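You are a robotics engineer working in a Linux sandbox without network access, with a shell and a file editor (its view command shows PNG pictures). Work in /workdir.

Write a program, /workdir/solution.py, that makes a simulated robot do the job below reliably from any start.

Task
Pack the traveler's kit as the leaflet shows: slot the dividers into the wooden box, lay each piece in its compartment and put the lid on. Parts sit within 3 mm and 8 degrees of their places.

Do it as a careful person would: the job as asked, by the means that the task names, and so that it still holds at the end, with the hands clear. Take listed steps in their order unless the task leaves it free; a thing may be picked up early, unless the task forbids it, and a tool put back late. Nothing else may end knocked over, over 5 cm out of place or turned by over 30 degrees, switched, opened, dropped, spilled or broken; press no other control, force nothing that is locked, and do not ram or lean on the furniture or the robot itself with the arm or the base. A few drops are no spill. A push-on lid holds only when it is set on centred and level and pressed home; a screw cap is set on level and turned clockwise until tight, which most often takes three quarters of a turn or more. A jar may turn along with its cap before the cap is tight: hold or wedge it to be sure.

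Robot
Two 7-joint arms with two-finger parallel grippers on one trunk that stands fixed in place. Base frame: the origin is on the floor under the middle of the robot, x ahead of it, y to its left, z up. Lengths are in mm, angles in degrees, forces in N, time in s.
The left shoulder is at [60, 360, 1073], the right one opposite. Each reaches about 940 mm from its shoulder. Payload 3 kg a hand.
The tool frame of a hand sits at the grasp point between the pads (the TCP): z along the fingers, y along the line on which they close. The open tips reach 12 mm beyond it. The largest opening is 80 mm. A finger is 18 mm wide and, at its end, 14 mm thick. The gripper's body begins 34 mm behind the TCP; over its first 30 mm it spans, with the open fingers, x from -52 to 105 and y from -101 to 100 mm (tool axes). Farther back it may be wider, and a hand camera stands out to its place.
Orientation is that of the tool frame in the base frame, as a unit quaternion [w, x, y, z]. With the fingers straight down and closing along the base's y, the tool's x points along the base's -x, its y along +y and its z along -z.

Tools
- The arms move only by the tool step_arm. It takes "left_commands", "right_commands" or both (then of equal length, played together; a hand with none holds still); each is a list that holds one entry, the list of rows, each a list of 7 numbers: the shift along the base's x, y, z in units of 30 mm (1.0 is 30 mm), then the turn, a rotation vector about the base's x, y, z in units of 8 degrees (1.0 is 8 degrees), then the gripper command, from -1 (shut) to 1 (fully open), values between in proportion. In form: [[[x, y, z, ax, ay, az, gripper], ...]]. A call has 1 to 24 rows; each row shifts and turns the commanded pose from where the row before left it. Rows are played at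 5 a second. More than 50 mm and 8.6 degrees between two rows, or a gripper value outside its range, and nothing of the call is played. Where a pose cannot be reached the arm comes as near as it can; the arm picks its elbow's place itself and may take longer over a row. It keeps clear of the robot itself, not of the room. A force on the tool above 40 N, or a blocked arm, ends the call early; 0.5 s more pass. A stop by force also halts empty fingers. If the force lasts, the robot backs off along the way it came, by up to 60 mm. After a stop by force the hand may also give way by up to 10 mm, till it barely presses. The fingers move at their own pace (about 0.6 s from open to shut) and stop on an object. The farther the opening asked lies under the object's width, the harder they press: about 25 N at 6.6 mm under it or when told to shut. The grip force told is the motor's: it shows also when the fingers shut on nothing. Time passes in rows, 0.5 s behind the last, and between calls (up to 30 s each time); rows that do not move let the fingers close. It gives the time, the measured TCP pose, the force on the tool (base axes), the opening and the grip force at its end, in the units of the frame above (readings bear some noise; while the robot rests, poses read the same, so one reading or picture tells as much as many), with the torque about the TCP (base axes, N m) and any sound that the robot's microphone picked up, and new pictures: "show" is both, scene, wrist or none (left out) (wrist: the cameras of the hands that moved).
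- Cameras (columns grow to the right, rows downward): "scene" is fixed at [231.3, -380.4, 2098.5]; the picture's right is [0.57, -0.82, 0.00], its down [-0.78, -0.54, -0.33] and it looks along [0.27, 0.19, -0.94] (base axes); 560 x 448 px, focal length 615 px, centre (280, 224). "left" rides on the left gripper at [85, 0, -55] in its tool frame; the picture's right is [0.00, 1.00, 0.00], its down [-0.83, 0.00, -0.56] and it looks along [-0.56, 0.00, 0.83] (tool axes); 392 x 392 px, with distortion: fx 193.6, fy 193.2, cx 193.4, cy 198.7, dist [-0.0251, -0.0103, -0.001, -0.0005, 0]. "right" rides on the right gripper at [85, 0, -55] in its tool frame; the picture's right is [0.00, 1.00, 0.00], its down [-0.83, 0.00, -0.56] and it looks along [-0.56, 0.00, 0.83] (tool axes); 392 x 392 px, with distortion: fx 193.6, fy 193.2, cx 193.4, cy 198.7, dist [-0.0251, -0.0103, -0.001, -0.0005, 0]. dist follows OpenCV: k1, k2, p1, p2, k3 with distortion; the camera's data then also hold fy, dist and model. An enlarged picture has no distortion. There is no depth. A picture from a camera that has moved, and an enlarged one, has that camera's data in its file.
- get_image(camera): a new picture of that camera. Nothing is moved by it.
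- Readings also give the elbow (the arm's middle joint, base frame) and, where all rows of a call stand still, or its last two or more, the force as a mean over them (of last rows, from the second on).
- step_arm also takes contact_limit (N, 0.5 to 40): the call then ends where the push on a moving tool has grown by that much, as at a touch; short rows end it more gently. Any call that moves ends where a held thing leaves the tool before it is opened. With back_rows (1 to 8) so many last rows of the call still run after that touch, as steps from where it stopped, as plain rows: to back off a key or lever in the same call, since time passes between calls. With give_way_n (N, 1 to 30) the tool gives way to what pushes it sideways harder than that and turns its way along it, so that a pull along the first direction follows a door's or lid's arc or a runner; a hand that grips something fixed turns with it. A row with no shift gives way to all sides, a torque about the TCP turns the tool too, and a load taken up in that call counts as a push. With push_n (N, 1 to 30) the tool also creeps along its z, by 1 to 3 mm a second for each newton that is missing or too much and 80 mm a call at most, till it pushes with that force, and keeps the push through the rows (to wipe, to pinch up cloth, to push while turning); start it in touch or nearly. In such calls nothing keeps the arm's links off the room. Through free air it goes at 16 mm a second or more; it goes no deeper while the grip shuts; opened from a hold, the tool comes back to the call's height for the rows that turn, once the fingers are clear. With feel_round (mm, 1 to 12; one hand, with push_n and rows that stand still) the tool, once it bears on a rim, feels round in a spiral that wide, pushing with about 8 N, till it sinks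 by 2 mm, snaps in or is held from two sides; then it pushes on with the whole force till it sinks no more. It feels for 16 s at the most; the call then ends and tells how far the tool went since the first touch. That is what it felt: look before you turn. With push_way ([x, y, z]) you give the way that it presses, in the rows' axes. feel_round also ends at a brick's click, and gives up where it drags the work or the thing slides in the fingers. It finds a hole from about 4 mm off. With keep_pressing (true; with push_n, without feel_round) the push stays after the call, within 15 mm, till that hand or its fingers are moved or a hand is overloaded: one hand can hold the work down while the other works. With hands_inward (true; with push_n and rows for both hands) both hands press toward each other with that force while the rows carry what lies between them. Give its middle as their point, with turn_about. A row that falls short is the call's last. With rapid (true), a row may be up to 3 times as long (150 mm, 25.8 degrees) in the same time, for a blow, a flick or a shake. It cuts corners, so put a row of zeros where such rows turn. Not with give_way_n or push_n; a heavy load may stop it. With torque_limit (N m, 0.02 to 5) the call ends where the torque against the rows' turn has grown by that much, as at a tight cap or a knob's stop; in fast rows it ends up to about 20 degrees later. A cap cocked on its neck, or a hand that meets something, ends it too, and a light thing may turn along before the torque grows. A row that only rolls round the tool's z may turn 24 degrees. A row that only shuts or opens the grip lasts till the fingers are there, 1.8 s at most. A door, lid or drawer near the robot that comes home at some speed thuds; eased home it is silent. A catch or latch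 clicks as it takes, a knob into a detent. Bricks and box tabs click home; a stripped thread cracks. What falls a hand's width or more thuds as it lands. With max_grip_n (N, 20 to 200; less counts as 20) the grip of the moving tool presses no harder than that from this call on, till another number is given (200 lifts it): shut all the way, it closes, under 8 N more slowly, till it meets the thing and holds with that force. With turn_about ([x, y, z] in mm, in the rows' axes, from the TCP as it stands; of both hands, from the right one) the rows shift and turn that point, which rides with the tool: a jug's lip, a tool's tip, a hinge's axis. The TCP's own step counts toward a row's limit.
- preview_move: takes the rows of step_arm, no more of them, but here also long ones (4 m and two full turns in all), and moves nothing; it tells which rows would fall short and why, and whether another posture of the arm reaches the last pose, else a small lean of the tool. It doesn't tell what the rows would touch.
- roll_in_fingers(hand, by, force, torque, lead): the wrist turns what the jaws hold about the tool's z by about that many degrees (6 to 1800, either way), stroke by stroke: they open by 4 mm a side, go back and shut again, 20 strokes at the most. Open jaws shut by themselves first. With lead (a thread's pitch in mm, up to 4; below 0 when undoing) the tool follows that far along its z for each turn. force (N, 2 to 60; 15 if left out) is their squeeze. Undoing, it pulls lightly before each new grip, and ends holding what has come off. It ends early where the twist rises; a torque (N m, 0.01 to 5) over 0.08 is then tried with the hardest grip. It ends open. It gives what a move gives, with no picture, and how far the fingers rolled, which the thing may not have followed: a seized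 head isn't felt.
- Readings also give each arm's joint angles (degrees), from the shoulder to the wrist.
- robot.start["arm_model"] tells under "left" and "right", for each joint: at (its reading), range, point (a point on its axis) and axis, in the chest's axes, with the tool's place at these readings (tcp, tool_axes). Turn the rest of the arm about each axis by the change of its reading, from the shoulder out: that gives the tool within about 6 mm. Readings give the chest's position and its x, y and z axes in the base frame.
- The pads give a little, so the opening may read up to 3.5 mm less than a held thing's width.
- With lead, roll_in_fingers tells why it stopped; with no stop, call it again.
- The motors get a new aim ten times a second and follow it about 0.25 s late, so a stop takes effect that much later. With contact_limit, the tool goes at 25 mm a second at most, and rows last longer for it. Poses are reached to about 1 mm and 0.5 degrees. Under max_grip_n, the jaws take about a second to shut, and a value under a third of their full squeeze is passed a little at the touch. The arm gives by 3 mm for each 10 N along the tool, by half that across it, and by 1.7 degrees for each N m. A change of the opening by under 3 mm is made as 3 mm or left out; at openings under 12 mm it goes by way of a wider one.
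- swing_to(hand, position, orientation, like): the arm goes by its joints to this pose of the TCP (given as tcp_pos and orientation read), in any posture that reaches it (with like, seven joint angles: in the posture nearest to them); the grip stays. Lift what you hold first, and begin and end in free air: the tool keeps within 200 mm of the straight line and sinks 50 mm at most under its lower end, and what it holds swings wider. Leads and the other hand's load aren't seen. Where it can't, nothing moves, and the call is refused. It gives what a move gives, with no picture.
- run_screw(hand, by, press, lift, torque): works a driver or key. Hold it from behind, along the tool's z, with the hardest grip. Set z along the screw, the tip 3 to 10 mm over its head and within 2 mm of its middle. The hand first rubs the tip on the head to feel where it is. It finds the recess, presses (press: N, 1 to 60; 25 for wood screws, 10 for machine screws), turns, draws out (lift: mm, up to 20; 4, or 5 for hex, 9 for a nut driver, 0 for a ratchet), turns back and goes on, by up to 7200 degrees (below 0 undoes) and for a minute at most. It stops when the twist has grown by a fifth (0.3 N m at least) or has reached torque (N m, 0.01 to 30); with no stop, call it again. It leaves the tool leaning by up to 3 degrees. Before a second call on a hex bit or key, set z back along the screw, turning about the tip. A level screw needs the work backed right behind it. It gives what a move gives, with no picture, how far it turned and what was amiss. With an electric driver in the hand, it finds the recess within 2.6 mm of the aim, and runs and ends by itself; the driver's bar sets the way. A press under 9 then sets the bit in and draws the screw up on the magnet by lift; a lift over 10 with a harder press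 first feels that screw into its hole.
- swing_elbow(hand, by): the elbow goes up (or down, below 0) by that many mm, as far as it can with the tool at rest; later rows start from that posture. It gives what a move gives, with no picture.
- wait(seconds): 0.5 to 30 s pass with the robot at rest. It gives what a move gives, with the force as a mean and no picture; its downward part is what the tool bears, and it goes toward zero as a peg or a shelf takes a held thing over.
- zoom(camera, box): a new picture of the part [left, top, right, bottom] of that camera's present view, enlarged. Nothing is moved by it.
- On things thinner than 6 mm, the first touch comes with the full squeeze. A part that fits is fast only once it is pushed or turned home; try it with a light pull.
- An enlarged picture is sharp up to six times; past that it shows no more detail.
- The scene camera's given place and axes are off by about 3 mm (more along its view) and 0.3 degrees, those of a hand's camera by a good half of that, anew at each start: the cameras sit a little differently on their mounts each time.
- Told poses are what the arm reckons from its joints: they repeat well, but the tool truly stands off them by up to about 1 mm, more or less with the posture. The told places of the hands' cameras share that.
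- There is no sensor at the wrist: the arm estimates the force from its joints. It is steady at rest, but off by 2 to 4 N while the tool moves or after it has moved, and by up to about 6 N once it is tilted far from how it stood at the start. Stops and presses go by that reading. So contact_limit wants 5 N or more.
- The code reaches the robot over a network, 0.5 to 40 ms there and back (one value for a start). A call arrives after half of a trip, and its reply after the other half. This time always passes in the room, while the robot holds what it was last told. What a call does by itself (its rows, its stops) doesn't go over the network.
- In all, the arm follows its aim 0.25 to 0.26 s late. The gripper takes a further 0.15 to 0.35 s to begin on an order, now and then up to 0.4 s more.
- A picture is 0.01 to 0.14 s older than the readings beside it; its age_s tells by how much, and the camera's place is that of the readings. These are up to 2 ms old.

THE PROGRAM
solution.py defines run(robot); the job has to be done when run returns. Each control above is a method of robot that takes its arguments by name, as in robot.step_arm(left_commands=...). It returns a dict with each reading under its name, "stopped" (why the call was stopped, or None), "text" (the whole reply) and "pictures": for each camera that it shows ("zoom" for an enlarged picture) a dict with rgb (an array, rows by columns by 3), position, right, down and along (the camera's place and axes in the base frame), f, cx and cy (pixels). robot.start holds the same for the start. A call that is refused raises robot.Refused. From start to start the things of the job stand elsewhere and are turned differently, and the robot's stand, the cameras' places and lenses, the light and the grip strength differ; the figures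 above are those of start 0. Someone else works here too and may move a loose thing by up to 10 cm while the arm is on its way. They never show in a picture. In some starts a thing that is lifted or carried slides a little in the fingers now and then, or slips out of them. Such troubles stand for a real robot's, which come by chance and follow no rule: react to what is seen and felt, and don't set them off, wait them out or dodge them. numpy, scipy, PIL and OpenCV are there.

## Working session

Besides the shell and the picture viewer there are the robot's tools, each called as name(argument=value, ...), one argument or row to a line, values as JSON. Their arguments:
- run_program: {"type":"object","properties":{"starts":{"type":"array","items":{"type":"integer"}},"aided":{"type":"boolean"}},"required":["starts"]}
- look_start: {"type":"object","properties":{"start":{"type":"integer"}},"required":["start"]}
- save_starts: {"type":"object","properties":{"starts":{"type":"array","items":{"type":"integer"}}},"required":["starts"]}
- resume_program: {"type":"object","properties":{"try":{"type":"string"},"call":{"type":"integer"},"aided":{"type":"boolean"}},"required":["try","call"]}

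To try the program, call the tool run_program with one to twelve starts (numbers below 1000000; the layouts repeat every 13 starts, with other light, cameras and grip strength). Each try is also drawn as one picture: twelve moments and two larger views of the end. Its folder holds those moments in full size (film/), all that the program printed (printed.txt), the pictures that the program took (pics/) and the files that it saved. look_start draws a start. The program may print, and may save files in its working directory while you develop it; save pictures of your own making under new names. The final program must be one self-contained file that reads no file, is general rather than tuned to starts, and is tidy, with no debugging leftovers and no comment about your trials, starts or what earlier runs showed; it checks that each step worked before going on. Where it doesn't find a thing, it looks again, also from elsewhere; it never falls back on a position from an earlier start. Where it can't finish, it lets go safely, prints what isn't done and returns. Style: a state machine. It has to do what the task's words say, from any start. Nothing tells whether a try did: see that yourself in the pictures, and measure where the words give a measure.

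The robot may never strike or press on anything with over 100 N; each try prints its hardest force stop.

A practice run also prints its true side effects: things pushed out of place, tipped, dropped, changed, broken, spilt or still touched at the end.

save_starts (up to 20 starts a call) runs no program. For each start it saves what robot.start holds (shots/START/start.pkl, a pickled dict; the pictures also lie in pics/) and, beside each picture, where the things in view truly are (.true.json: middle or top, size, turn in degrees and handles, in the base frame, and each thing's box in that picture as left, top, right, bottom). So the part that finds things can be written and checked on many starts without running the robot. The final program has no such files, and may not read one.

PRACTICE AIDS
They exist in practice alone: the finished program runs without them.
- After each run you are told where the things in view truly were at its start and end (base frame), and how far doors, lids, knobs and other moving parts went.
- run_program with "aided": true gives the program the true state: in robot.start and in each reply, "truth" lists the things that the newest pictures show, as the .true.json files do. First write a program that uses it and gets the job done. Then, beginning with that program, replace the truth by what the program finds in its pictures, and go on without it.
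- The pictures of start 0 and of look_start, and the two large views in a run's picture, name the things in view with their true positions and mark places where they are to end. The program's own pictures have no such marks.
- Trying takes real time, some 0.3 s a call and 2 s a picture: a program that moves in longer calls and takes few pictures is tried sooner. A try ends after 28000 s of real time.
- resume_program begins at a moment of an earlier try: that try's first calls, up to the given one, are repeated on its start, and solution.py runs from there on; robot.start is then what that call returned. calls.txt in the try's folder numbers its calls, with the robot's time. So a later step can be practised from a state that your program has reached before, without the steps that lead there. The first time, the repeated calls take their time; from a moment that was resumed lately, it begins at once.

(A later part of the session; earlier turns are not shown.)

```bash
cd /workdir && sed -n 1,330p dev/p5.py
```

```text
# ---------------------------------------------------------------------------------- the job

PARK = {"left": (430, 430, 1050), "right": (480, -340, 1020)}
OUTLOOKS = [[(568, 37, 1085, 38), (673, -161, 1085, 18), (705, -382, 1085, -2)],
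            [(560, 110, 1050, 25), (690, -40, 1050, 0), (720, -230, 1050, 10), (690, -380, 1050, -25)]]
SEARCH_ORDER = ["lid", "divider rest", "pink tickets", "stamp box", "teal tape", "red tape", "tree tin",
                "manila tags", "key rest", "bee tin"]
REST_SLOTS, REST_FLOOR, KEY_BED = (34, 0, -34), 4, 11
UNDER_RIM = 30.0
SEEN = 0.45
MOST_SETBACKS, MOST_ATTEMPTS = 25, 16


def sideways(name, off):
    """How far a divider's worse end lies beside its slot."""
    return abs(off[1, 3]) + abs(off[1, 0]) * KINDS[name].size[0] / 2


def seated(name, held):
    """A thing's pose in the tool frame once the pads have centred and squared it."""
    held = held.copy()
    if not KINDS[name].round and name != "lid":
        held = held @ frame(yaw=-wrap(np.degrees(np.arctan2(held[1, 0], held[1, 1])), 90))
    held[1, 3] = 0
    return held


class Packer:
    """The job as a state machine: each state is a method that returns the next one."""

    def __init__(self, robot):
        self.left, self.right = Arm(robot, "left"), Arm(robot, "right")
        self.arms = {"left": self.left, "right": self.right}
        self.arm = self.left
        self.world = None
        self.todo, self.unchecked = list(PLACES), []
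        self.arranged, self.box_goal, self.to_clear = False, None, []
        self.name = self.move = self.deliver = None  # the thing at hand, its move and the state that ends this
        self.held = self.first_sight = self.taken_at = None
        self.setbacks, self.attempts, self.corrections = 0, Counter(), Counter()

    # ---- moving and looking

    def travel(self, goal, step=40.0):
        wall = self.world.borders["right"][1, 3] - WALL_GAP if self.world else -550.0
        self.arm.travel(goal, wall, step)

    def park(self):
        self.travel(upright(*PARK[self.arm.hand], 0))

    def use(self, hand):
        if self.arm is not self.arms[hand]:
            self.park()
            self.arm = self.arms[hand]

    def vantage(self, point, height, beyond=45.0):
        """An upright pose within reach and clear of the wall from which the camera sees the point from above."""
        shoulder, yaw = SHOULDERS[self.arm.hand], bearing(self.arm.hand, point)
        far = np.linalg.norm(point[:2] - shoulder[:2])
        radius = min(far + beyond, 770)
        x, y, _ = shoulder + radius * heading(yaw)
        y = max(y, self.world.borders["right"][1, 3] + 110)
        return upright(x, y, TABLE + max(height, 1.4 * (far - radius + 85) - 55), yaw)

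    def screens(self, name):
        """The box and the dividers, which may hide part of that thing."""
        return [(pose, KINDS[other].blocks) for other, pose in self.world.poses.items()
                if other != name and (other == "box" or other in DIVIDERS)]

    def masked(self, view):
        """The view, less what the hand holds."""
        if self.held is not None:
            view.screens.append((self.arm.pose @ self.held, KINDS[self.name].blocks))
        return view

    def packed(self):
        return [name for name in PLACES if name not in self.todo]

    def set_box(self, pose):
        self.world.poses["box"] = laid_on(TABLE, pose)
        self.world.poses.update({name: self.world.place(name) for name in self.packed()})

    def check_box(self, shift=6.0, turn=3.0, least=0.55):
        """Measures the box anew; returns its pose as the camera sees it."""
        fittings = [name for name in self.packed() if name in DIVIDERS]
        pose, quality = fit([self.masked(self.arm.look())], "box", self.world.poses["box"], shift, turn, 2, fittings=fittings)
        if quality < least:
            raise Setback("the box is not where it was")
        self.set_box(pose)
        return pose

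    def box_stands(self):
        """Whether the box still stands on the table, about where it did."""
        try:
            self.check_box()
        except Setback:
            return False
        return True

    def calibrate_on(self, name, pose):
        """Finds how the camera sits on its mount; returns the pictures and the thing's pose."""
        spot = self.vantage(pose[:3, 3], 150, beyond=0)
        views = []
        for turn in (-50, 40, 130):
            self.travel(upright(*spot[:2, 3], TABLE + 150, bearing(self.arm.hand, spot[:3, 3]) + turn))
            views.append(self.arm.look(corners_of(name, pose), 0.05))
        rough = [fit([view], name, pose, 14, 4, 6)[0] for view in views]
        pose = frame((*np.median([p[:2, 3] for p in rough], axis=0), pose[2, 3]), yaw_of(rough[1]))
        pose, mount, quality = calibrate(views, name, pose)
        if quality < 0.6:
            raise Setback(f"the {self.arm.hand} camera could not be checked on the {name}")
        self.arm.mount[:], self.arm.calibrated = mount, True
        return views, pose

    def find_borders(self, views):
        wood, white = colour_map(views, "wood", TABLE), colour_map(views, "white", TABLE)
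        return {"near": border(wood, grid(span(500, 640, 2), [-150]), 180, span(-250, 250, 10))[0],
                "right": border(wood, grid([720], span(-700, -440, 2)), -90, span(-130, 130, 5))[0],
                "far": border(white, grid(span(880, 1020, 2), span(-260, -60, 20)), 0, span(-170, 170, 5))[0]}

    def find_box(self, views, before):
        """The box's pose, the right way round; before is where it last stood, if that is known."""
        fittings = [name for name in self.packed() if name in DIVIDERS]
        box, _ = search(views, KINDS["box"], self.world.inset > 0)
        box, quality = fit(views, "box", box, 14, 6, 4, fittings=fittings if before is None else ())
        if quality < SEEN:
            raise Setback("the box was not found")
        box = laid_on(TABLE, box)
        if before is not None:
            return box @ frame(yaw=180 * (abs(wrap(yaw_of(box) - yaw_of(before))) > 90))
        close, box = self.calibrate_on("box", box)
        return box @ frame(yaw=180 * (end_sign(close, "box", box) < 0))

    def find_dividers(self, views, rest, names):
        """Which of these dividers stand in which slot of their rest."""
        best = (0, {})
        for turned in (rest, rest @ frame(yaw=90)):
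            fits = {(name, slot): fit(views, name, turned @ frame((0, slot, REST_FLOOR)), 7, 3)
                    for name in names for slot in REST_SLOTS}
            for slots in itertools.permutations(REST_SLOTS, len(names)):
                chosen = {name: fits[name, slot] for name, slot in zip(names, slots)}
                merit = sum(chosen[name][1] * (1 + rank / 100) for rank, name in enumerate(names))  # last ones first
                best = max(best, (merit, chosen), key=lambda entry: entry[0])
        return {name: pose for name, (pose, quality) in best[1].items() if quality > 0.3}

    def find_things(self, views, wanted, known):
        """Looks for each thing where it is known to have been, then all over the table."""
        poses, free = self.world.poses, np.uint8(self.world.inset > 0)
        paint(free, footprint("box", poses["box"], 8), 0)

        def confirm(name, guess, least):
            pose, quality = fit(views, name, guess, 6, 6 if KINDS[name].turn else 0)
            if quality > least:
                poses[name] = pose
                paint(free, footprint(name, pose, 10), 0)
            return quality > least

        names = [name for name in SEARCH_ORDER if name in wanted or "rest" in name]
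        for name in [name for name in names if not (name in known and confirm(name, known[name], 0.55))]:
            untried = free.copy()
            for _ in range(3):
                guess, match = search(views, KINDS[name], untried > 0)
                if match < 0.3 or confirm(name, guess, 0.25):
                    break
                paint(untried, footprint(name, guess, 10), 0)
        dividers = [name for name in DIVIDERS if name in wanted]
        if dividers and "divider rest" in poses:
            poses.update(self.find_dividers(views, poses["divider rest"], dividers))
        if "key" in wanted and "key rest" in poses:  # too thin to be seen from afar; a close look comes later
            poses["key"] = known.get("key", shifted(poses["key rest"], KEY_BED * UP))

    def find_stray(self, name, last):
        """Looks closely from two sides round where a thing was last; it may have fallen on top of others."""
        last, views = laid_on(TABLE, last), []
        area = apply(last, at_height(disc(max(KINDS[name].size[0], 160) + 80), 0))
        for side in (-45, 45):
            self.travel(self.vantage(apply(last, (0, side, 0)), 190))
            views.append(self.arm.look(area, 0))
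        ground = np.maximum(self.world.without(name).relief(0) - 2, TABLE)
        pose, quality = rummage(views, name, last, ground, self.screens(name))
        if quality > SEEN:
            self.world.poses[name] = pose

    def inspect(self, name):
        """Looks closely at a thing where it was last seen."""
        pose, small = self.world.poses[name], KINDS[name].size[0] < 100
        self.travel(self.vantage(pose[:3, 3], 140 if small else 170))
        view = self.arm.look(corners_of(name, pose), 0.3 if small else 0.1)
        pose, quality = identify([view], name, pose, 7, self.screens(name))
        if quality < SEEN:
            raise Setback(f"the {name} is not where it was")
        self.world.poses[name] = pose

    def sight_held(self, guess, points=None):
        """The held thing's pose in the tool frame as the camera sees it, in a picture of all of it or of some points."""
        arm, name = self.arm, self.name
        view = arm.look(corners_of(name, arm.pose @ guess) if points is None else apply(arm.pose @ guess, points), 0.2)
        seen, quality = fit_held([view], name, arm.pose, guess)
        if quality < SEEN - 0.1:
            raise Setback(f"the {name} is not seen in the fingers")
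        return seen

    def follow_piece(self):
        """Takes note if the held piece has slid. Its depth is seen with a steady error, so only a change counts."""
        slip = self.sight_held(self.first_sight) @ inverse(self.first_sight)
        if np.linalg.norm(slip[:3, 3]) > 1.5 or abs(rotation_vector(slip[:3, :3])[1]) > 3:
            self.held = seated(self.name, slip @ self.held)

    def follow_divider(self):
        """Finds the held divider's end right under the camera. Takes note where it is; returns how far it has sunk."""
        length, _, height = KINDS[self.name].size
        end = np.array([np.sign(self.held[0, 0]) * length / 2, 0, height])
        for window in (16, 7):
            seen = self.sight_held(self.held, end + grid([-window, window], [0], [0]))
            slip = apply(seen, end) - apply(self.held, end)
            self.held = shifted(self.held, slip * [1, 0, 0])
        return slip[2]

    def line_up(self):
        """Brings the held divider over its slots. False if it hangs so low that it keeps pushing the box along."""
        for _ in range(2):
            self.check_box(9)
            place = self.place_of_held()
            off = inverse(place) @ self.arm.pose @ self.held
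            self.held = self.held @ frame((-off[0, 3], 0, 0))  # lengthwise the walls have centred it
            if sideways(self.name, off) < 2.5:
                return True
            self.arm.move(self.tool_for(place, UNDER_RIM))
        return False

    def measure_packed(self, name, place):
        """How a thing in the box lies relative to its place, or None if it is not there."""
        screens = self.screens(name)
        view = self.arm.look(corners_of(name, place), 0.25)
        if "tin" in name or name == "key":
            pose, quality = identify([view], name, place, 6, screens)
        else:
            shift = (0, 6) if name in DIVIDERS else 6
            pose, quality = fit([view], name, place, shift, 0 if "tape" in name else 8, screens=screens)
        if name in PIECES and quality < 0.75:
            view = self.arm.look(corners_of(name, place), 0.6)
            nearby = paint(np.zeros(SHAPE, np.uint8), apply(place, at_height(oblong(36, 36), 0)), 1)
            guesses = [place, search([view], KINDS[name], nearby > 0, place[2, 3])[0]]
            tries = [(pose, quality), *(identify([view], name, guess, 12, screens) for guess in guesses)]
            pose, quality = max(tries, key=lambda found: found[1])
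        return inverse(place) @ pose if quality > SEEN - 0.1 else None

    def tool_for(self, place, height=0.0, turn=0.0):
        """The tool's pose with the held thing so high over its place, and turned."""
        return place @ frame((0, 0, height), turn) @ inverse(self.held)

    def place_of_held(self):
        """The held thing's place, the way round that was planned."""
        places = [self.world.place(self.name) @ frame(yaw=yaw) for yaw in own_turns(self.name)]
        return min(places, key=lambda place: abs(wrap(yaw_of(place) - yaw_of(self.move.leave @ self.held))))

    def let_go(self, opening):
        self.world.poses[self.name], self.held = self.arm.pose @ self.held, None
        self.arm.grip(opening, 3)

    def set_down(self):
        """Returns the held thing to where it was taken."""
        arm = self.arm
        for aside in (0, 1.2, -1.2):
            spot = self.taken_at @ frame((0, aside, 0))
            self.travel(shifted(spot, 20 * UP), 25)
            if arm.touch(spot, 8) < 4:
                break
        self.let_go(self.move.opening)

    def done_with(self, name):
        """Counts a thing as packed but not yet checked; before the lid goes on, all pieces are checked again."""
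        self.todo.remove(name)
        self.unchecked.insert(0, name)
        if self.todo == ["lid"]:
            self.unchecked += [other for other in PIECES[::-1] if other not in (name, "teal tape")]
        self.set_box(self.world.poses["box"])

    def not_done(self, name):
        self.unchecked = []
        self.todo = [other for other in PLACES if other in self.todo or other == name]

    # ---- states

    def begin(self):
        self.use("right")
        return self.survey

    def survey(self):
        """Finds the table's borders and all things that are not yet packed."""
        if self.held is None:
            self.use("right")
            self.arm.opening = 80
        wanted = [name for name in self.todo if self.held is None or name != self.name]
        known, views = self.world.poses if self.world else {}, []
        for outlooks in OUTLOOKS:
            for outlook in outlooks:
                self.travel(upright(*outlook))
                views.append(self.masked(self.arm.zoom(78, 0, 230)))
            borders = self.world.borders if self.world else self.find_borders(views)
            self.world = World(known, borders)
            box = self.find_box(views, known.get("box"))
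            self.world = World({}, borders)
            self.set_box(box)
            self.find_things(views, wanted, known)
            if self.name in wanted and self.name in known and (self.name == "key" or self.name not in self.world.poses):
                self.find_stray(self.name, known[self.name])
            known = {**known, **self.world.poses}
            missing = [name for name in wanted if name not in self.world.poses]
            if not missing:
                break
        else:
            self.world.poses = known
            raise Setback(f"the {missing[0]} was not found")
        if "long divider" in wanted:
            self.inspect("long divider")
        self.arranged = False
        if self.held is None:
            return self.choose
        within_reach = np.isfinite(strain(self.arm.hand, self.tool_for(self.place_of_held())))
        return self.deliver if within_reach and self.attempts[self.name] % 4 else self.put_back

    def choose(self):
        """Picks the next step and the thing for it."""
        if self.unchecked:
            return self.verify
        if not self.todo:
            return self.finish
```

```bash
cd /workdir && sed -n 331,640p dev/p5.py
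```

```text
        if not self.arranged:
            self.arranged, self.box_goal, self.to_clear = True, None, []
            if not self.world.serves(self.todo, 2):
                plan = self.world.box_goal(self.todo) or self.world.box_goal(self.todo[:1])
                self.box_goal, self.to_clear = plan or (None, [])
        if self.box_goal is not None and not self.to_clear:
            return self.slide_box
        clearing = bool(self.to_clear)
        self.name = self.to_clear.pop(0) if clearing else self.todo[0]
        self.attempts[self.name] += 1
        if self.attempts[self.name] > MOST_ATTEMPTS:
            return self.finish
        if self.name != "lid":
            self.inspect(self.name)
        return self.plan_clearing if clearing else self.plan_packing

    def plan_packing(self):
        """Finds a way to take the thing straight to its place."""
        name = self.name
        self.move = self.world.packing(name)
        if not self.move:
            return self.plan_clearing
        self.use(self.move.hand)
        if not self.arm.calibrated:
            self.world.poses[name] = self.calibrate_on(name, self.world.poses[name])[1]
            return self.plan_packing
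        self.deliver = self.fit_lid if name == "lid" else self.level if name in DIVIDERS else self.lay
        return self.fetch

    def plan_clearing(self):
        """Finds a way to get a piece to a better spot, or names another that has to go first."""
        name, world = self.name, self.world
        if name in PIECES and not inside(world.poses["box"], world.poses[name]):
            graspable = world.fetching(name)
            self.move = world.staging(name, self.box_goal) if graspable else world.pulling(name)
            if self.move and graspable:
                self.deliver = self.stage
                return self.fetch
            if self.move:
                self.arranged = self.box_goal is None
                return self.drag
        blocker = world.blocker(name)
        if not blocker:
            raise Setback(f"no way to the {name} was found")
        self.to_clear[:0] = [blocker, name] if self.box_goal is not None else [blocker]
        return self.choose

    def slide_box(self):
        """Pulls the box by a wall to where all its places can be reached."""
        self.use("right")
        arm = self.arm
        self.travel(self.vantage(self.world.poses["box"][:3, 3], 170, 0))
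        self.check_box()
        move = self.world.sliding(self.box_goal)
        if not move:
            raise Setback("no way to the box was found")
        arm.opening = move.opening
        self.travel(aloft(move.take))
        self.check_box(8, least=0.2)
        if arm.touch(move.take, 8) > 2.5 or not 3 < arm.grip(0) < 8:
            raise Setback("the fingers did not get the box's wall")
        arm.move(move.leave, 6, 1.5)
        arm.grip(move.opening)
        self.set_box(self.box_goal)
        self.box_goal = None
        self.travel(self.vantage(self.world.poses["box"][:3, 3], 170, 0))
        self.check_box(15, 8)
        return self.choose

    def hover(self):
        """Goes over the thing at hand and sees once more that it is there; returns its pose and the tool's for it."""
        arm, name, move = self.arm, self.name, self.move
        pose = self.world.poses[name]
        arm.opening = max(move.opening, 40)
        self.travel(aloft(shifted(move.take, 35 * UP)))
        view = arm.look(corners_of(name, pose), 0.25)
        shift, turn = (0, 5) if name in DIVIDERS else 5, 4 if KINDS[name].turn else 0
        seen, quality = fit([view], name, pose, shift, turn, screens=self.screens(name))
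        if quality < SEEN:
            raise Setback(f"the {name} is not where it was")
        arm.opening = move.opening
        take = seen @ inverse(pose) @ move.take
        arm.move(shifted(take, 18 * UP), 20)
        return seen, take

    def fetch(self):
        """Grasps the thing at hand and lifts it."""
        arm, name = self.arm, self.name
        seen, take = self.hover()
        if arm.touch(take, 10) > 2.5:
            raise Setback(f"the fingers met something on their way down to the {name}")
        if arm.grip(0) < 1:
            raise Setback(f"the fingers found no {name}")
        held = seated(name, inverse(arm.pose) @ seen)
        if self.deliver == self.lay:
            self.first_sight = self.sight_held(held)
        self.held, self.taken_at = held, arm.pose
        del self.world.poses[name]
        arm.rise(15, 5)
        if name in DIVIDERS and inside(self.world.poses["box"], seen) and not self.box_stands():
            arm.touch(self.taken_at, 10)
            self.let_go(16)
            raise Setback(f"the {name} is wedged in the box")
        return self.deliver

    def drag(self):
        """Presses the fingertips on a piece and draws it along."""
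        arm, name, move = self.arm, self.name, self.move
        pose = self.world.poses[name]
        arm.opening = move.opening
        self.travel(shifted(move.take, 12 * UP))
        if not 1.5 < arm.touch(shifted(move.take, -12 * UP), 5, 3) < 16.5:
            raise Setback(f"the fingertips did not meet the {name}")
        arm.press(move.leave @ inverse(move.take) @ shifted(move.take, (arm.aim[2, 3] - move.take[2, 3]) * UP), 8)
        self.world.poses[name] = laid_on(pose[2, 3], arm.pose @ inverse(move.take) @ pose)
        arm.rise(12, 6)
        return self.choose

    def stage(self):
        """Sets the held piece down where it can be taken better."""
        arm, leave = self.arm, self.move.leave
        self.travel(shifted(leave, 15 * UP), 25)
        arm.touch(shifted(leave, 0.5 * UP), 6)
        self.let_go(self.move.opening)
        self.world.poses[self.name] = laid_on(TABLE, self.world.poses[self.name])
        return self.choose

    def level(self):
        """Stands the held divider on a wall of the box: that squares it in the fingers and tells how low it hangs."""
        self.attempts[self.name] += 1
        if self.attempts[self.name] > MOST_ATTEMPTS:
            return self.finish
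        place, box = self.place_of_held(), self.world.poses["box"]
        spots = grid([0], [-70.5, 70.5], [RIM]) if self.name == "long divider" else grid([-115.5, 115.5], [0], [RIM])
        wall = min((shifted(place, spot - place[:3, 3]) for spot in apply(box, spots)),
                   key=lambda wall: strain("right", self.tool_for(wall)) + reach_to(wall) / 1000)
        self.travel(self.tool_for(wall, 28), 25)
        hang = self.arm.touch(self.tool_for(wall, -12), 12) - 12
        if not -8 < hang < 10:
            raise Setback(f"the {self.name} did not meet the box's wall")
        self.held = self.held @ frame((0, 0, -hang))
        return self.slot

    def slot(self):
        """Brings the held divider in askew, straightens it under the rim and lowers it into its slots."""
        arm, name = self.arm, self.name
        skew = (20 if name == "long divider" else 26) * np.sign(winding(arm.hand, self.move.leave))
        self.travel(self.tool_for(self.place_of_held(), 62, skew) @ frame((-22, 0, 0)), 25)
        if self.follow_divider() > 1.5:
            return self.level
        self.check_box()
        place = self.place_of_held()
        arm.move(self.tool_for(place, 46, skew), 10, 4)
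        if arm.touch(self.tool_for(place, UNDER_RIM, skew), 6) > 2:
            return self.level
        turns = skew * np.linspace(1, 0, 13) ** 1.5
        arm.follow([self.tool_for(place, UNDER_RIM, turn) for turn in turns])
        for aside in (0, 1.2, -1.2):
            if not self.line_up():
                break
            place = self.place_of_held() @ frame((0, aside, 0))
            arm.move(self.tool_for(place, 26))
            short = arm.touch(self.tool_for(place, -5), 9, 3) - 5
            if short > 3:
                arm.move(self.tool_for(place, UNDER_RIM), 5)
                if self.box_stands():
                    continue
                short = arm.touch(self.tool_for(place, -8), 20, 3) - 8  # it is stuck, and the box came up with it
            self.let_go(16)
            self.world.poses[name] = place
            if short < 3:
                self.done_with(name)
            return self.choose
        arm.follow([self.tool_for(self.place_of_held(), UNDER_RIM, turn) for turn in turns[::-1]])
        return self.level

    def lay(self):
        """Lowers the held piece into its compartment as far as the fingers fit, and lets it go."""
        arm, name = self.arm, self.name
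        self.travel(aloft(self.tool_for(self.place_of_held())), 25)
        self.follow_piece()
        self.check_box()
        pose, place = arm.pose @ self.held, self.place_of_held()
        middle = apply(pose, (0, 0, KINDS[name].size[2] / 2))
        turn = wrap(yaw_of(place) - yaw_of(pose))
        release = frame(place[:3, 3], turn) @ frame(-middle) @ arm.pose
        release[:3, :3] = upright(0, 0, 0, twist_of(release))[:3, :3]
        release[2, 3] = place[2, 3] + KINDS[name].size[2] - HOLDS[name][0] + TIP + HOLDS[name][1]
        arm.move(shifted(release, (TABLE + RIM + TIP + 16 - release[2, 3]) * UP), 10)
        arm.touch(release, 6)
        self.let_go(KINDS[name].size[1] + 1.5 if name != "key" else 14)
        self.done_with(name)
        arm.rise(25, 10)
        return self.choose

    def verify(self):
        """Measures how a packed thing lies, and has it set right if it is off."""
        name = self.name = self.unchecked[0]
        self.travel(aloft(self.arm.aim))
        self.arm.opening = 80
        self.travel(self.vantage(self.world.place(name)[:3, 3], 140 if name in PIECES else 170))
        off = self.measure_packed(name, self.check_box() @ PLACES[name])
        if off is None:
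            self.not_done(name)
            raise Setback(f"the {name} is not in its compartment")
        if name in DIVIDERS:
            error = sideways(name, off) / 4
        else:
            error = max(np.linalg.norm(off[:2, 3]) / 3, abs(yaw_of(off)) / 8 * ("tape" not in name))
        place, retake = self.world.place(name), name in DIVIDERS or name in LIES_ON
        self.world.poses[name], self.move = place @ off, None
        if error > (0.6 if name in PIECES and self.corrections[name] < 3 else 1):
            self.corrections[name] += 1
            if self.corrections[name] > MOST_ATTEMPTS / 2:
                return self.finish
            goal = place @ frame(yaw=yaw_of(off) * ("tape" in name))
            self.move = self.world.packing(name) if retake else self.world.without("key").dragging(name, [goal])
        if self.move and retake:
            self.not_done(name)
        elif self.move:
            return self.drag
        elif error > 1:
            raise Setback(f"the {name} can't be reached in its compartment")
        else:
            self.unchecked.pop(0)
        return self.choose

    def fit_lid(self):
        """Lowers the lid onto the box till it is felt to be home."""
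        arm = self.arm
        for _ in range(3):
            self.travel(self.world.peephole(arm.hand, self.tool_for(self.place_of_held(), 35), self.held), 20)
            self.held = self.sight_held(self.held)
            self.check_box()
            place = self.place_of_held()
            arm.move(self.tool_for(place, 16), 15)
            arm.move(self.tool_for(place, 11), 15)
            if arm.touch(self.tool_for(place, -4), 9, 3) - 4 < 2:
                self.let_go(self.move.opening)
                self.world.poses["lid"] = place
                return self.verify_lid
            arm.move(self.tool_for(place, 20), 5)
        raise Setback("the lid did not go home")

    def verify_lid(self):
        """Sees whether the lid lies level on the box; if not, it is taken up again."""
        arm, place = self.arm, self.world.poses["lid"]
        arm.rise(30, 10)
        arm.opening = 80
        self.travel(self.vantage(place[:3, 3], 190, 0))
        pose, quality = fit([arm.look(corners_of("lid", place), 0.1)], "lid", place, 6, 3, 7, 3)
        off = inverse(place) @ pose
        if quality < SEEN:
            raise Setback("the lid is not on the box")
        self.world.poses["lid"] = pose
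        if off[2, 3] < 3 and lean_of(off) < 1.5:
            self.todo.remove("lid")
        return self.choose

    def put_back(self):
        self.set_down()
        return self.survey

    def recover(self):
        """Gets clear after a setback, and finds out whether the fingers still hold their thing."""
        arm, name = self.arm, self.name
        self.setbacks += 1
        if self.setbacks > MOST_SETBACKS:
            return self.finish if self.setbacks < MOST_SETBACKS + 3 else None
        if self.held is not None and arm.grip(0, 3) < 1:
            self.let_go(self.move.opening)
            if name in PIECES and np.linalg.norm((self.world.poses[name] - self.world.place(name))[:2, 3]) < 25:
                self.done_with(name)
                return self.choose
        if self.held is None:
            arm.grip(max(arm.width + 8, arm.opening) if arm.opening < 1 else arm.opening)
        arm.move(aloft(arm.aim), 10)
        if self.held is None:
            return self.survey
        self.attempts[name] += 1
        return self.survey if name in DIVIDERS else self.put_back

    def finish(self):
        """Frees the hand and takes it out of the way."""
        if self.held is not None:
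            self.set_down()
        self.park()
        return None


def run(robot):
    packer = Packer(robot)
    state = packer.begin
    while state:
        try:
            state = state()
        except (Setback, robot.Refused) as setback:
            print(f"Setback: {setback}.")
            state = packer.recover
    if packer.todo or packer.unchecked:
        print("Not done:", ", ".join(packer.unchecked + packer.todo))
```

```bash
cd /workdir && cat dev/p2.py
```

```text
# ----------------------------------------------------------------------------------- seeing

CAMERA_PLACE = np.array([85.0, 0.0, -55.0])
CAMERA_AXES = np.array([[0, 1, 0], [-0.8264, 0, -0.5632], [-0.5632, 0, 0.8264]])
GREY = np.array([-0.02, -0.11])
GAMMA = 1.5
HUES = {  # hue, its tolerance, least and greatest saturation, in log colour ratios
    "red": (-5, 13, 0.7, 9), "pink": (15, 17, 0.27, 0.72), "wood": (-50, 26, 0.17, 9),
    "yellow": (-67, 11, 0.3, 9), "green": (-145, 18, 0.22, 9), "teal": (180, 17, 0.3, 9),
    "blue": (130, 24, 0.2, 9),
}


def soft_step(value, width):
    return np.clip(0.5 + value / (2 * width), 0, 1)


def hand_blocks(opening):
    """The gripper's body and fingers as blocks (x, y, length, width, bottom, top) in the tool frame."""
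    layers = ((-0.3, 15.5, -5, 13), (1, 25, -18, -5), (7, 35, -36, -18))
    return [block(68, 220, -34, bottom=-76)] + [block(21, outer - inner, high, 0, side * (opening + inner + outer) / 2, low)
                                                for side in (-1, 1) for inner, outer, low, high in layers]


def blocked(eye, points, pose, blocks):
    """Which of the points the blocks at this pose hide from the eye."""
    back = inverse(pose)
    eye, rays = apply(back, eye), apply(back, points) - apply(back, eye)
    rays = np.where(np.abs(rays) < 1e-6, 1e-6, rays)
    hidden = np.zeros(len(points), bool)
    for x, y, length, width, bottom, top in blocks:
        first = (np.array([x - length / 2, y - width / 2, bottom]) - eye) / rays
        second = (np.array([x + length / 2, y + width / 2, top]) - eye) / rays
        enter, leave = np.minimum(first, second).max(1), np.maximum(first, second).min(1)
        hidden |= (enter + 0.003 < leave) & (enter < 0.993) & (leave > 0)
    return hidden


def in_sight(tool, points, screens):
    """Which points the camera would see, past the (pose, blocks) screens, with the hand at this pose."""
    local = (apply(inverse(tool), points) - CAMERA_PLACE) @ CAMERA_AXES.T
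    seen = (np.abs(local[:, :2]) < 0.9 * local[:, 2:]).all(1)
    for pose, blocks in [(tool, hand_blocks(20)), *screens]:
        seen &= ~blocked(apply(tool, CAMERA_PLACE), points, pose, blocks)
    return seen


class View:
    """An enlarged picture of a hand camera, with the state of that hand."""

    def __init__(self, picture, tool, opening, mount):
        self.tool, self.opening, self.mount = tool, opening, mount
        self.screens = [(tool, hand_blocks(opening))]
        self.told = np.eye(4)
        self.told[:3] = np.array([picture[k] for k in ("right", "down", "along", "position")]).T
        self.focal, self.centre = picture["f"], np.array([picture["cx"], picture["cy"]]) - 0.5
        light = np.log(cv2.GaussianBlur(picture["rgb"].astype(np.float32), (0, 0), 0.7) + 12)
        self.tones = np.dstack([light.mean(2), light[..., 0] - light[..., 1], light[..., 2] - light[..., 1]])
        self.size = np.array(self.tones.shape[1::-1])
        plain = self.tones[np.linalg.norm(self.tones[..., 1:] - GREY, axis=-1) < 0.16]
        self.grey = np.median(plain, axis=0) if len(plain) > 5000 else np.float32([4.8, *GREY])

    def camera(self, mount=None):
        """The camera's pose, corrected by how it truly sits on its mount."""
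        seat = self.tool @ frame(CAMERA_PLACE)
        return seat @ (self.mount if mount is None else mount) @ inverse(seat) @ self.told

    def project(self, points, mount=None):
        local = apply(inverse(self.camera(mount)), points)
        return self.focal * local[:, :2] / np.maximum(local[:, 2:], 1e-3) + self.centre

    def shows(self, points, screens=()):
        """Which points lie in the picture, clear of the hand and of the (pose, blocks) screens."""
        pixels = self.project(points)
        seen = ((pixels > 3) & (pixels < self.size - 4)).all(1)
        for pose, blocks in [*self.screens, *screens]:
            seen[seen] = ~blocked(self.camera()[:3, 3], points[seen], pose, blocks)
        return seen

    def sample(self, pixels, image=None):
        image = self.tones if image is None else image
        count = pixels.size // 2
        rows = np.resize(np.clip(pixels, -9, 9999).astype(np.float32), (count // 1000 + 1, 1000, 2))
        values = cv2.remap(image, rows, None, cv2.INTER_LINEAR, borderMode=cv2.BORDER_REPLICATE)
        return values.reshape(-1, *image.shape[2:])[:count].reshape(pixels.shape[:-1] + image.shape[2:])

    def colour(self, name):
        """For each pixel, how much it is of that colour, from 0 to 1."""
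        chroma = self.tones[..., 1:] - self.grey[1:]
        saturation = np.linalg.norm(chroma, axis=-1)
        if name in HUES:
            hue, tolerance, least, most = HUES[name]
            off = np.abs(wrap(np.degrees(np.arctan2(chroma[..., 1], chroma[..., 0])) - hue))
            return soft_step(tolerance - off, 5) * soft_step(np.minimum(saturation - least, most - saturation), 0.06)
        return soft_step(0.2 - saturation, 0.05) * soft_step(self.tones[..., 0] - self.grey[0] - 0.25, 0.1)


def edge_profiles(view, pixels, normals, reach, brass):
    """How sharply the picture changes along each normal, and its brightness, at every half pixel within reach.

    Brass glints, so there only a change to a deeper yellow counts.
    """
    steps = np.arange(-reach - 1, reach + 1.1, 0.5)
    across = pixels[:, None] + steps[:, None] * normals[:, None]
    along = normals[:, None, ::-1] * [1, -1]
    tones = sum(view.sample(across + side * along) for side in (-1.5, 0, 1.5)) / 3
    change = (tones[:, 4:] - tones[:, :-4]) * np.float32([1.0, 1.3, 1.3])
    change = np.maximum(-1.5 * change[..., 2], 0) if brass else np.linalg.norm(change, axis=-1)
    return np.stack([np.maximum(change - 0.8 * cv2.blur(change, (21, 1)), 0), tones[:, 2:-2, 0], change], -1)


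def facing(edges, eye):
    sight = unit(eye - edges[:, :3])
    return np.maximum((edges[:, 6:9] * sight).sum(1), (edges[:, 9:] * sight).sum(1)) > 0.06


def edge_evidence(views, edges, place, values, screens, radius, brass):
    """Edge profiles at the model's visible edge points, and how each value shifts these points."""
    profiles, slopes = [], []
    for view in views:
        pose, mount = place(view, values)
        points = apply(pose, edges[:, :3])
        keep = facing(edges, apply(inverse(pose), view.camera()[:3, 3])) & view.shows(points, screens(pose))
        if not keep.any():
            continue
        pixels = view.project(points[keep], mount)
        tangents = view.project(apply(pose, edges[keep, :3] + 0.1 * edges[keep, 3:6]), mount) - pixels
        normals = unit(tangents)[:, ::-1] * [1, -1]
        columns = []
        for nudge in np.eye(len(values)) * 0.01:
            pose, mount = place(view, values + nudge)
            columns.append(((view.project(apply(pose, edges[keep, :3]), mount) - pixels) * normals).sum(1) / 0.01)
        slopes.append(np.column_stack(columns))
        profiles.append(edge_profiles(view, pixels, normals, radius, brass))
    if not slopes:
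        return np.zeros(0), np.zeros(0)
    return np.vstack(profiles), np.vstack(slopes)


def best_shift(profiles, slopes, ranges):
    """The change of the values, within their ranges, that lays most model points on edges."""
    random = np.random.default_rng(0)
    strength = profiles / (profiles + 0.06)
    count, middle = len(profiles), profiles.shape[1] // 2
    scale = np.minimum(np.sqrt((slopes ** 2).mean(0)) * ranges, middle / 2)
    trials = random.uniform(-1, 1, (2500, len(ranges)))
    trials[0] = 0
    for blur in np.geomspace(max(scale.max() / 10, 1.0), 0.6, 5):
        smooth = cv2.GaussianBlur(strength, (0, 1), 2 * blur)
        index = np.rint(2 * (trials * ranges) @ slopes.T).astype(int) + middle
        scores = smooth[np.arange(count), np.clip(index, 0, 2 * middle)].mean(1)
        best = trials[np.argsort(-scores)[:60]]
        spread = random.normal(size=(1200, len(ranges))) * np.minimum(blur / np.maximum(scale, 1e-6), 0.4)
        trials = np.clip(np.vstack([best, np.tile(best, (20, 1)) + spread]), -1, 1)
    return best[0] * ranges


def align(views, edges, place, ranges, screens=lambda pose: (), brass=False):
    """Finds the values for which place(view, values) -> (pose, mount) lays the edges on the pictures.

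    Returns them with the share of the visible edge points that the pictures bear out.
    """
    ranges = np.asarray(ranges, float)
    values = np.zeros(len(ranges))
    for radius, share in ((60, 1.0), (24, 0.25)):
        profiles, slopes = edge_evidence(views, edges, place, values, screens, radius, brass)
        if len(slopes) < 10:
            return values, 0.0
        values += best_shift(profiles[..., 0], slopes, share * ranges)
    for radius in (3, 2, 2):
        profiles, slopes = edge_evidence(views, edges, place, values, screens, radius, brass)
        if len(slopes) < 10:
            return values, 0.0
        sharpness, light, change = profiles.transpose(2, 0, 1)
        strength = sharpness.max(1) / (sharpness.max(1) + 0.06)
        change = change * np.exp(GAMMA * (light - light[:, :1]))  # in log tones an edge shifts to its dark side
        peaks = np.maximum(change - 0.7 * change.max(1, keepdims=True), 0) + 1e-9
        offsets = peaks @ np.linspace(-radius, radius, peaks.shape[1]) / peaks.sum(1)
        change = np.zeros(len(values))
        for _ in range(4):
            weights = strength ** 2 / (1 + ((offsets - slopes @ change) / 0.6) ** 2)
            stiffness = 4 / ranges ** 2
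            change = np.linalg.solve(slopes.T @ (slopes * weights[:, None]) + np.diag(stiffness),
                                     slopes.T @ (weights * offsets) - stiffness * values)
        values += change
    scale = views[0].focal / np.linalg.norm((views[0].camera() - place(views[0], values)[0])[:3, 3])
    borne = (np.abs(offsets - slopes @ change) < np.clip(0.55 * scale, 1, 1.5)) & (strength > 0.33)
    stakes = slopes[:, :2] ** 2
    return values, float(min(borne.mean(), 2 * (borne @ stakes / stakes.sum(0)).min()))


CELL = 2.0
CORNER = np.array([480.0, -720.0])
SHAPE = (280, 560)


def cell_points(z):
    return at_height(grid(np.arange(SHAPE[0]), np.arange(SHAPE[1])) * CELL + CORNER, z)


def cells_of(points):
    """The index of the cells in which the points lie."""
    cells = np.rint((points[..., :2] - CORNER) / CELL).astype(int).clip(0, np.array(SHAPE) - 1)
    return cells[..., 0], cells[..., 1]


def paint(raster, outline, value, corner=CORNER, cell=CELL):
    corners = np.rint((outline[:, :2] - corner)[:, ::-1] / cell * 16).astype(np.int32)
    return cv2.fillPoly(raster, [corners], float(value), shift=4)


def footprint(name, pose, margin=0.0):
    return apply(pose, at_height(KINDS[name].outline(margin), 0))[:, :2]


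def corners_of(name, pose):
    outline = KINDS[name].outline()
    return apply(pose, np.vstack([at_height(outline, 0), at_height(outline, KINDS[name].size[2])]))


def colour_map(views, colour, z):
    """How much of that colour the pictures show in each cell of the level plane at z."""
    points = cell_points(z)
    total, count = np.zeros((2, len(points)), np.float32)
    for view in views:
        seen = view.shows(points)
        total[seen] += view.sample(view.project(points[seen]), view.colour(colour))
        count += seen
    return (total / np.maximum(count, 1)).reshape(SHAPE)


def search(views, kind, allowed, base=TABLE):
    """The level pose, with its middle in an allowed cell, at which the patches match best, and the match."""
    maps = {colour: colour_map(views, colour, base + kind.face) for colour in {p[1] for p in kind.patches}}
    half = int(max(np.linalg.norm(p[0], axis=1).max() for p in kind.patches) / CELL) + 2
    best = (-np.inf, None)
    for yaw in np.arange(0, kind.turn, 3 if kind.size[0] > 100 else 7.5) if kind.turn else [0.0]:
        match = 0
        for colour, plane in maps.items():
            weights = np.zeros((2 * half + 1,) * 2, np.float32)
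            for outline, _, weight in [p for p in kind.patches if p[1] == colour]:
                paint(weights, apply(frame(yaw=yaw), at_height(outline, 0)), weight, -half * CELL)
            for weight in set(np.unique(weights)) - {0}:
                weights[weights == weight] /= (weights == weight).sum()
            match = match + cv2.filter2D(plane, -1, weights, borderType=cv2.BORDER_CONSTANT)
        match = np.where(allowed, match, -9)
        cell = np.unravel_index(match.argmax(), SHAPE)
        if match[cell] > best[0]:
            best = float(match[cell]), frame((*(CORNER + CELL * np.array(cell)), base), yaw)
    return best[1], best[0]


def border(plane, starts, towards, sideways):
    """The line through one of the starts past which the plane's value rises most, as a pose and the rise.

    The pose's x points across the line, in about the direction towards.
    """
    best = (-np.inf, None)
    for yaw in towards + np.arange(-12, 12.1, 1.0):
        offsets = apply(frame(yaw=yaw), grid([-10, -6, -2, 2, 6, 10], sideways, [0]))[:, :2]
        values = plane[cells_of(starts[:, None] + offsets)].reshape(len(starts), 2, -1).mean(2)
        rise = values[:, 1] - values[:, 0]
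        if rise.max() > best[0]:
            best = float(rise.max()), frame((*starts[rise.argmax()], TABLE), yaw)
    return best[1], best[0]


def box_model(fittings):
    """The edges and blocks of the box with these dividers in it."""
    edges, blocks = [KINDS["box"].edges], list(WALLS)
    for name in fittings:
        place, length = PLACES[name], KINDS[name].size[0]
        top = rim(oblong(length, 3), 22, 4).reshape(-1, 4, 3) @ place[:3, :3].T
        edges.append(top.reshape(-1, 12) + np.pad(place[:3, 3], (0, 9)))
        blocks.append(block(*np.abs(place[:2, :2] @ (length, 3)), FLOOR + 22, *place[:2, 3]))
    return np.vstack(edges), blocks


def fit(views, name, pose, shift=4.0, turn=4.0, rise=0.0, lean=0.0, screens=(), fittings=()):
    """The pose near the given one that fits the pictures best, and how well it does.

    shift and lean may be pairs: along and across the thing, and lengthwise and sideways.
    """
    edges, own = box_model(fittings) if name == "box" else (KINDS[name].edges, [])
    ranges = np.array([*np.broadcast_to(shift, 2), rise, turn, *np.broadcast_to(lean, 2)], float)
    middle = frame((0, 0, KINDS[name].face))

    def place(_, values):
        change = np.zeros(6)
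        change[ranges > 0] = values
        return pose @ middle @ frame(change[:3], *change[3:]) @ inverse(middle), None

    values, quality = align(views, edges, place, ranges[ranges > 0], lambda at: [(at, own), *screens], name == "key")
    return place(None, values)[0], quality


def fit_held(views, name, tool, held):
    """Like fit for a thing in the jaws, where it can only slide and pivot between the pads. Poses are the tool's."""
    ranges = [6, 6, 6, 1.2, 4 if name == "lid" else 0.5]

    def place(_, values):
        return tool @ frame((values[0], values[3], values[1]), 0, values[2]) @ held @ frame(yaw=values[4]), None

    values, quality = align(views, KINDS[name].edges, place, ranges, brass=name == "key")
    return inverse(tool) @ place(None, values)[0], quality


def rummage(views, name, start, ground, screens):
    """The pose and fit of a thing that fell from the start pose onto the ground, given as a height for each cell."""
    kind, start = KINDS[name], laid_on(0, start)
    tries = []
    if name in DIVIDERS or name == "key":
        for x, y in grid((-16, 0, 16), (-32, -16, 0, 16, 32)):
            spot = start @ frame((x, y, 0))
            heights = ground[cells_of(apply(spot, grid(span(-0.4, 0.4, 0.03) * kind.size[0], [0], [0])))]
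            for guess in (shifted(spot, z * UP) for z in {heights.min(), heights.max()}):
                tries.append(fit(views, name, guess, 9, 10, 4, (6, 0), screens))
                if name in DIVIDERS:
                    tries.append(fit(views, name, guess @ frame((0, 11, 1.5), roll=90), (9, 4), 6, 9, (10, 12), screens))
    if name not in DIVIDERS:
        near = paint(np.zeros(SHAPE, np.uint8), disc(220, *start[:2, 3]), 1) > 0
        for base in TABLE + np.array([0, 10, 22, 38]):
            guess = search(views, kind, near, base)[0]
            tries.append(fit(views, name, guess, 7, 8 if kind.turn else 0, 7, (12, 0 if name == "key" else 12), screens))
    return max(tries, key=lambda found: found[1])


def end_sign(views, name, pose):
    """Above 0 if the pictures show the thing lying this way round, below 0 if the other way."""
    def evidence(at):
        if name == "stamp box":  # the stamp at +x is the bluer one
            lines = [grid(span(5, 16, 1), span(-9, 9, 1), [16])]
            measure = lambda tones: tones[:, 2].mean() + 0.5 * tones[:, 1].mean()
        else:
            lines = KINDS[name].marks
            measure = lambda tones: np.abs(tones[4:] - 2 * tones[2:-2] + tones[:-4]).mean()
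        screens = [(at, WALLS)] if name == "box" else []
        values = [measure(view.sample(view.project(apply(at, line)))) for view in views for line in lines
                  if view.shows(apply(at, line), screens).all()]
        return np.mean(values) if values else np.nan
    return float(np.nan_to_num(evidence(pose) - evidence(pose @ frame(yaw=180))))


def seal_turn(view, pose):
    """By how much a tin's seal is turned from this pose, told by the lobes of its wax."""
    rays = heading(np.arange(360))[:, None] * np.arange(18.8, 14, -0.1)[:, None] + (0, 0, 13.7)
    tones = view.sample(view.project(apply(pose, rays.reshape(-1, 3)))).reshape(360, -1, 3)
    saturation = np.linalg.norm(tones[..., 1:] - view.grey[1:], axis=-1)
    wax = np.maximum.accumulate(saturation > np.percentile(saturation, [15, 85]).mean(), axis=1)
    likeness = np.fft.rfft(wax.sum(1)) * np.fft.rfft(SEAL).conj()
    likeness[:3] = 0  # size, centring and slant say nothing about the turn
    return float(np.fft.irfft(likeness).argmax())


def identify(views, name, pose, shift, screens=()):
    """Like fit, but also finds which way round the thing lies."""
    if "tin" in name:
        for _ in range(2):
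            pose, _ = fit(views, name, pose, shift, 0, screens=screens)
            pose = pose @ frame(yaw=seal_turn(views[0], pose))
        return fit(views, name, pose, 2, 0, screens=screens)
    if name == "key":
        tries = [fit(views, name, pose @ frame(yaw=yaw), shift, 8, screens=screens) for yaw in (0, 180)]
        return fit(views, name, max(tries, key=lambda found: found[1])[0], 3, 2, screens=screens)
    pose, quality = fit(views, name, pose, shift, 6 if KINDS[name].turn else 0, screens=screens)
    if (KINDS[name].marks or name == "stamp box") and end_sign(views, name, pose) < 0:
        pose = pose @ frame(yaw=180)
    return pose, quality


def calibrate(views, name, pose):
    """From pictures of one thing with the hand turned differently: its pose and how the camera truly sits."""
    def place(_, values):
        return pose @ frame((*values[:2], 0), values[2]), frame(values[3:6], *values[6:])

    own = WALLS if name == "box" else []
    values, quality = align(views, KINDS[name].edges, place, [5, 5, 2, 7, 7, 7, 0.5, 0.5, 0.5], lambda at: [(at, own)])
    return *place(None, values), quality
```

```bash
cd /workdir && cat dev/t/wall.py | head -40; cat dev/t/planall.sh; cat dev/t/plan.py; cat dev/t/lg.sh; cat dev/t/ed.py; ls runs | tail -12; grep -n "SETBACK" runs/023_start*/log.txt | cut -c1-170
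```

```text
exec(open('/workdir/dev/t/lib.py').read())
import re,os
H=hand_points(40)
for r in sorted(glob.glob('/workdir/runs/01[5-9]*')+glob.glob('/workdir/runs/02*')):
    if not os.path.exists(r+'/log.txt'): continue
    lay=int(r.split('start')[1])%13; edge={4:-630,10:-580}.get(lay,-530); out=[]
    for l in open(r+'/log.txt'):
        m=re.match(r'\s*([\d.]+) #\d+ \w+ r n\d+ \[(.*?)\] yaw (\S+) lean (\S+)',l)
        if not m: continue
        p=eval(m[2]); yaw,lean=float(m[3]),float(m[4])
        if p[1]>edge+130: continue
        T=upright(*p,yaw)
        if lean>2: 
            T[:3,:3]=rotation_matrix(lean*heading(yaw-90 if abs(yaw)<90 else yaw+90))@T[:3,:3]
        P=apply(T,H); i=P[:,1].argmin()
        if P[i,1]<edge-14 or '40 N' in l: out.append('%s:%.0f(y%.0f l%.0f z%.0f)%s'%(m[1],P[i,1]-edge,yaw,lean,P[i,2],'STOP' if '40 N' in l else ''))
    if out: print(os.path.basename(r),lay,' '.join(out[:7]))
#!/bin/bash
cd /workdir
(OMP_NUM_THREADS=1 timeout 550 python3 dev/t/plan.py 0 1 2 3 4 5 6 > /tmp/pa.txt 2>&1 & OMP_NUM_THREADS=1 timeout 550 python3 dev/t/plan.py 7 8 9 10 11 12 > /tmp/pb.txt 2>&1; wait; cat /tmp/pa.txt /tmp/pb.txt | sed -E 's/(long d|first |second) yaw[0-9]+\/t0\/c0.[0-9]; //g' | cut -c1-330)
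exec(open('/workdir/dev/t/lib.py').read())
FAR=[936,956,940,948,952,940,966,950,944,958,948,962,950]; RIGHT={4:-630,10:-580}
def world(s):
    T=alltruth(s); P={n:tpose(T[t]) for n,t in TN.items() if t in T}
    L=P['long divider']
    if 'divider rest' not in P: P['divider rest']=L@frame((0,-34,-4))
    if 'key rest' not in P: P['key rest']=P['key']@frame((0,0,-11))
    P['first short divider']=L@frame((0,-34,0)); P['second short divider']=L@frame((0,-68,0))
    return World(P,dict(near=frame((550,-150,740),180),right=frame((720,RIGHT.get(s,-530),740),-90),far=frame((FAR[s],-160,740),0)))
def desc(m): return f"yaw{yaw_of(m.take)-180+360*(yaw_of(m.take)<45):.0f}/t{lean_of(m.take):.0f}/c{m.cost:.1f}"
def sim(w,log):
    todo=list(PLACES)
    def stage(n,later=None):
        m=w.staging(n,later)
        if not m: log(f'NOSTAGE {n}'); return False
        tw=w.fetching(n)[0][3]
        P=m.leave@inverse(m.take)@w.poses[n]@frame(yaw=tw); w.poses[n]=frame((*P[:2,3],740),yaw_of(P)); log(f'stage {n[:6]} {desc(m)} tw{tw} ->{np.round(w.poses[n][:2,3])}'); return True
    def slide(names):
        g=w.box_goal(names)
        if not g: log('NOGOAL'); return False
        for n in g[1]:
            if not stage(n,g[0]): return False
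        d=g[0][:2,3]-w.poses['box'][:2,3]; log(f"slide {np.round(d)} {wrap(yaw_of(g[0])-yaw_of(w.poses['box'])):.0f}")
        D=g[0]@inverse(w.poses['box'])
        for n in PLACES:
            if n not in todo: w.poses[n]=D@w.poses[n]
        w.poses['box']=g[0]; return True
    if not w.serves(todo): slide(todo) or slide(todo[:-1])
    for n in list(todo):
        for k in range(6):
            m=w.packing(n)
            if m: break
            if n in PIECES and stage(n): continue
            if n in PIECES and (p:=w.pulling(n)):
                w.poses[n]=p.leave@inverse(p.take)@w.poses[n]; log(f"pull {n[:6]} {desc(p)} ->{np.round(w.poses[n][:2,3])}"); continue
            if (b:=w.blocker(n)) and stage(b): continue
            slide(todo) or slide([n])
        if not m: log('FAIL '+n); return False
        if n not in PIECES or m.cost>1.5: log(f'{n[:6]} {desc(m)}')
        w.poses[n]=w.place(n); todo.remove(n)
    return True
if __name__=='__main__':
  for s in (map(int,sys.argv[1:]) if sys.argv[1:] else range(13)):
    t0=time.time(); L=[]; ok=sim(world(s),L.append); print(s,ok,'%.0fs'%(time.time()-t0),'; '.join(L),flush=True)
#!/bin/bash
# lg.sh RUN t0 t1 [q] : log lines within the times
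f=$(ls -d /workdir/runs/$1* | head -1)/log.txt
awk -v a=$2 -v b=$3 '$1+0>=a && $1+0<=b' $f | sed -e 's/step_ //; s/ \+/ /g; s/\[ /[/g; s/{.contact_limit.: \([0-9]*\)}/cl\1/; s/stopped in row/STOP/' | if [ "$4" = q ]; then sed 's/ F \[[^]]*\]//'; elif [ "$4" = v ]; then grep -v '#'; else sed 's/ q \[[^]]*\]//'; fi | cut -c1-${W:-150}
def sub(f,a,b):
    f='/workdir/dev/'+f; s=open(f).read(); assert s.count(a)==1,(f,s.count(a),a); open(f,'w').write(s.replace(a,b))
def cut(f,a,b,new):
    f='/workdir/dev/'+f; s=open(f).read(); i=s.index(a); j=s.index(b,i) if b else len(s); open(f,'w').write(s[:i]+new+s[j:])
022_start20
022_start21
022_start22
022_start24
023_start17
023_start19
023_start21
023_start22
023_start24
023_start27
023_start29
023_start33
runs/023_start17/log.txt:637: 605.6 SETBACK the fingertips did not meet the manila tags
runs/023_start21/log.txt:676: 653.4 SETBACK the fingertips did not meet the manila tags
runs/023_start24/log.txt:260: 269.1 SETBACK the tree tin is not where it was
runs/023_start24/log.txt:325: 330.3 SETBACK the tree tin is not where it was
runs/023_start24/log.txt:407: 406.4 SETBACK the fingers found no teal tape
runs/023_start24/log.txt:444: 436.7 SETBACK the right arm was stopped: stopped in row 4 (right hand): the force on the tool passed its limit at 40 N (the readings are fro
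runs/023_start24/log.txt:608: 581.6 SETBACK the right arm was stopped: stopped in row 2 (right hand): the force on the tool passed its limit at 40 N (the readings are fro
runs/023_start24/log.txt:655: 624.6 SETBACK the right arm was stopped: stopped in row 3 (right hand): the force on the tool passed its limit at 40 N (the readings are fro
runs/023_start24/log.txt:708: 671.0 SETBACK the right arm was stopped: stopped in row 2 (right hand): the force on the tool passed its limit at 40 N (the readings are fro
runs/023_start24/log.txt:713: 672.4 SETBACK the right arm was stopped: stopped in row 5 (right hand): the force on the tool passed its limit at 40 N (the readings are fro
runs/023_start27/log.txt:94: 117.4 SETBACK the long divider is not seen in the fingers
runs/023_start27/log.txt:404: 409.9 SETBACK no way to the teal tape was found
runs/023_start27/log.txt:804: 751.6 SETBACK the left arm was stopped: out of reach
runs/023_start27/log.txt:855: 807.8 SETBACK the left arm was stopped: out of reach
runs/023_start27/log.txt:905: 866.3 SETBACK the left arm was stopped: out of reach
runs/023_start27/log.txt:955: 924.3 SETBACK the left arm was stopped: out of reach
runs/023_start27/log.txt:1005: 981.8 SETBACK the left arm was stopped: out of reach
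runs/023_start33/log.txt:492: 467.4 SETBACK the right arm was stopped: stopped in row 5 (right hand): the force on the tool passed its limit at 40 N (the readings are fro
runs/023_start33/log.txt:523: 493.0 SETBACK the right arm was stopped: stopped in row 4 (right hand): the force on the tool passed its limit at 40 N (the readings are fro
runs/023_start33/log.txt:553: 519.0 SETBACK the right arm was stopped: stopped in row 5 (right hand): the force on the tool passed its limit at 40 N (the readings are fro
runs/023_start33/log.txt:583: 545.2 SETBACK the right arm was stopped: stopped in row 5 (right hand): the force on the tool passed its limit at 40 N (the readings are fro
runs/023_start33/log.txt:614: 572.9 SETBACK the right arm was stopped: stopped in row 4 (right hand): the force on the tool passed its limit at 40 N (the readings are fro
runs/023_start33/log.txt:644: 597.9 SETBACK the right arm was stopped: stopped in row 5 (right hand): the force on the tool passed its limit at 40 N (the readings are fro
runs/023_start33/log.txt:681: 633.1 SETBACK the right arm was stopped: stopped in row 3 (right hand): the force on the tool passed its limit at 40 N (the readings are fro
```

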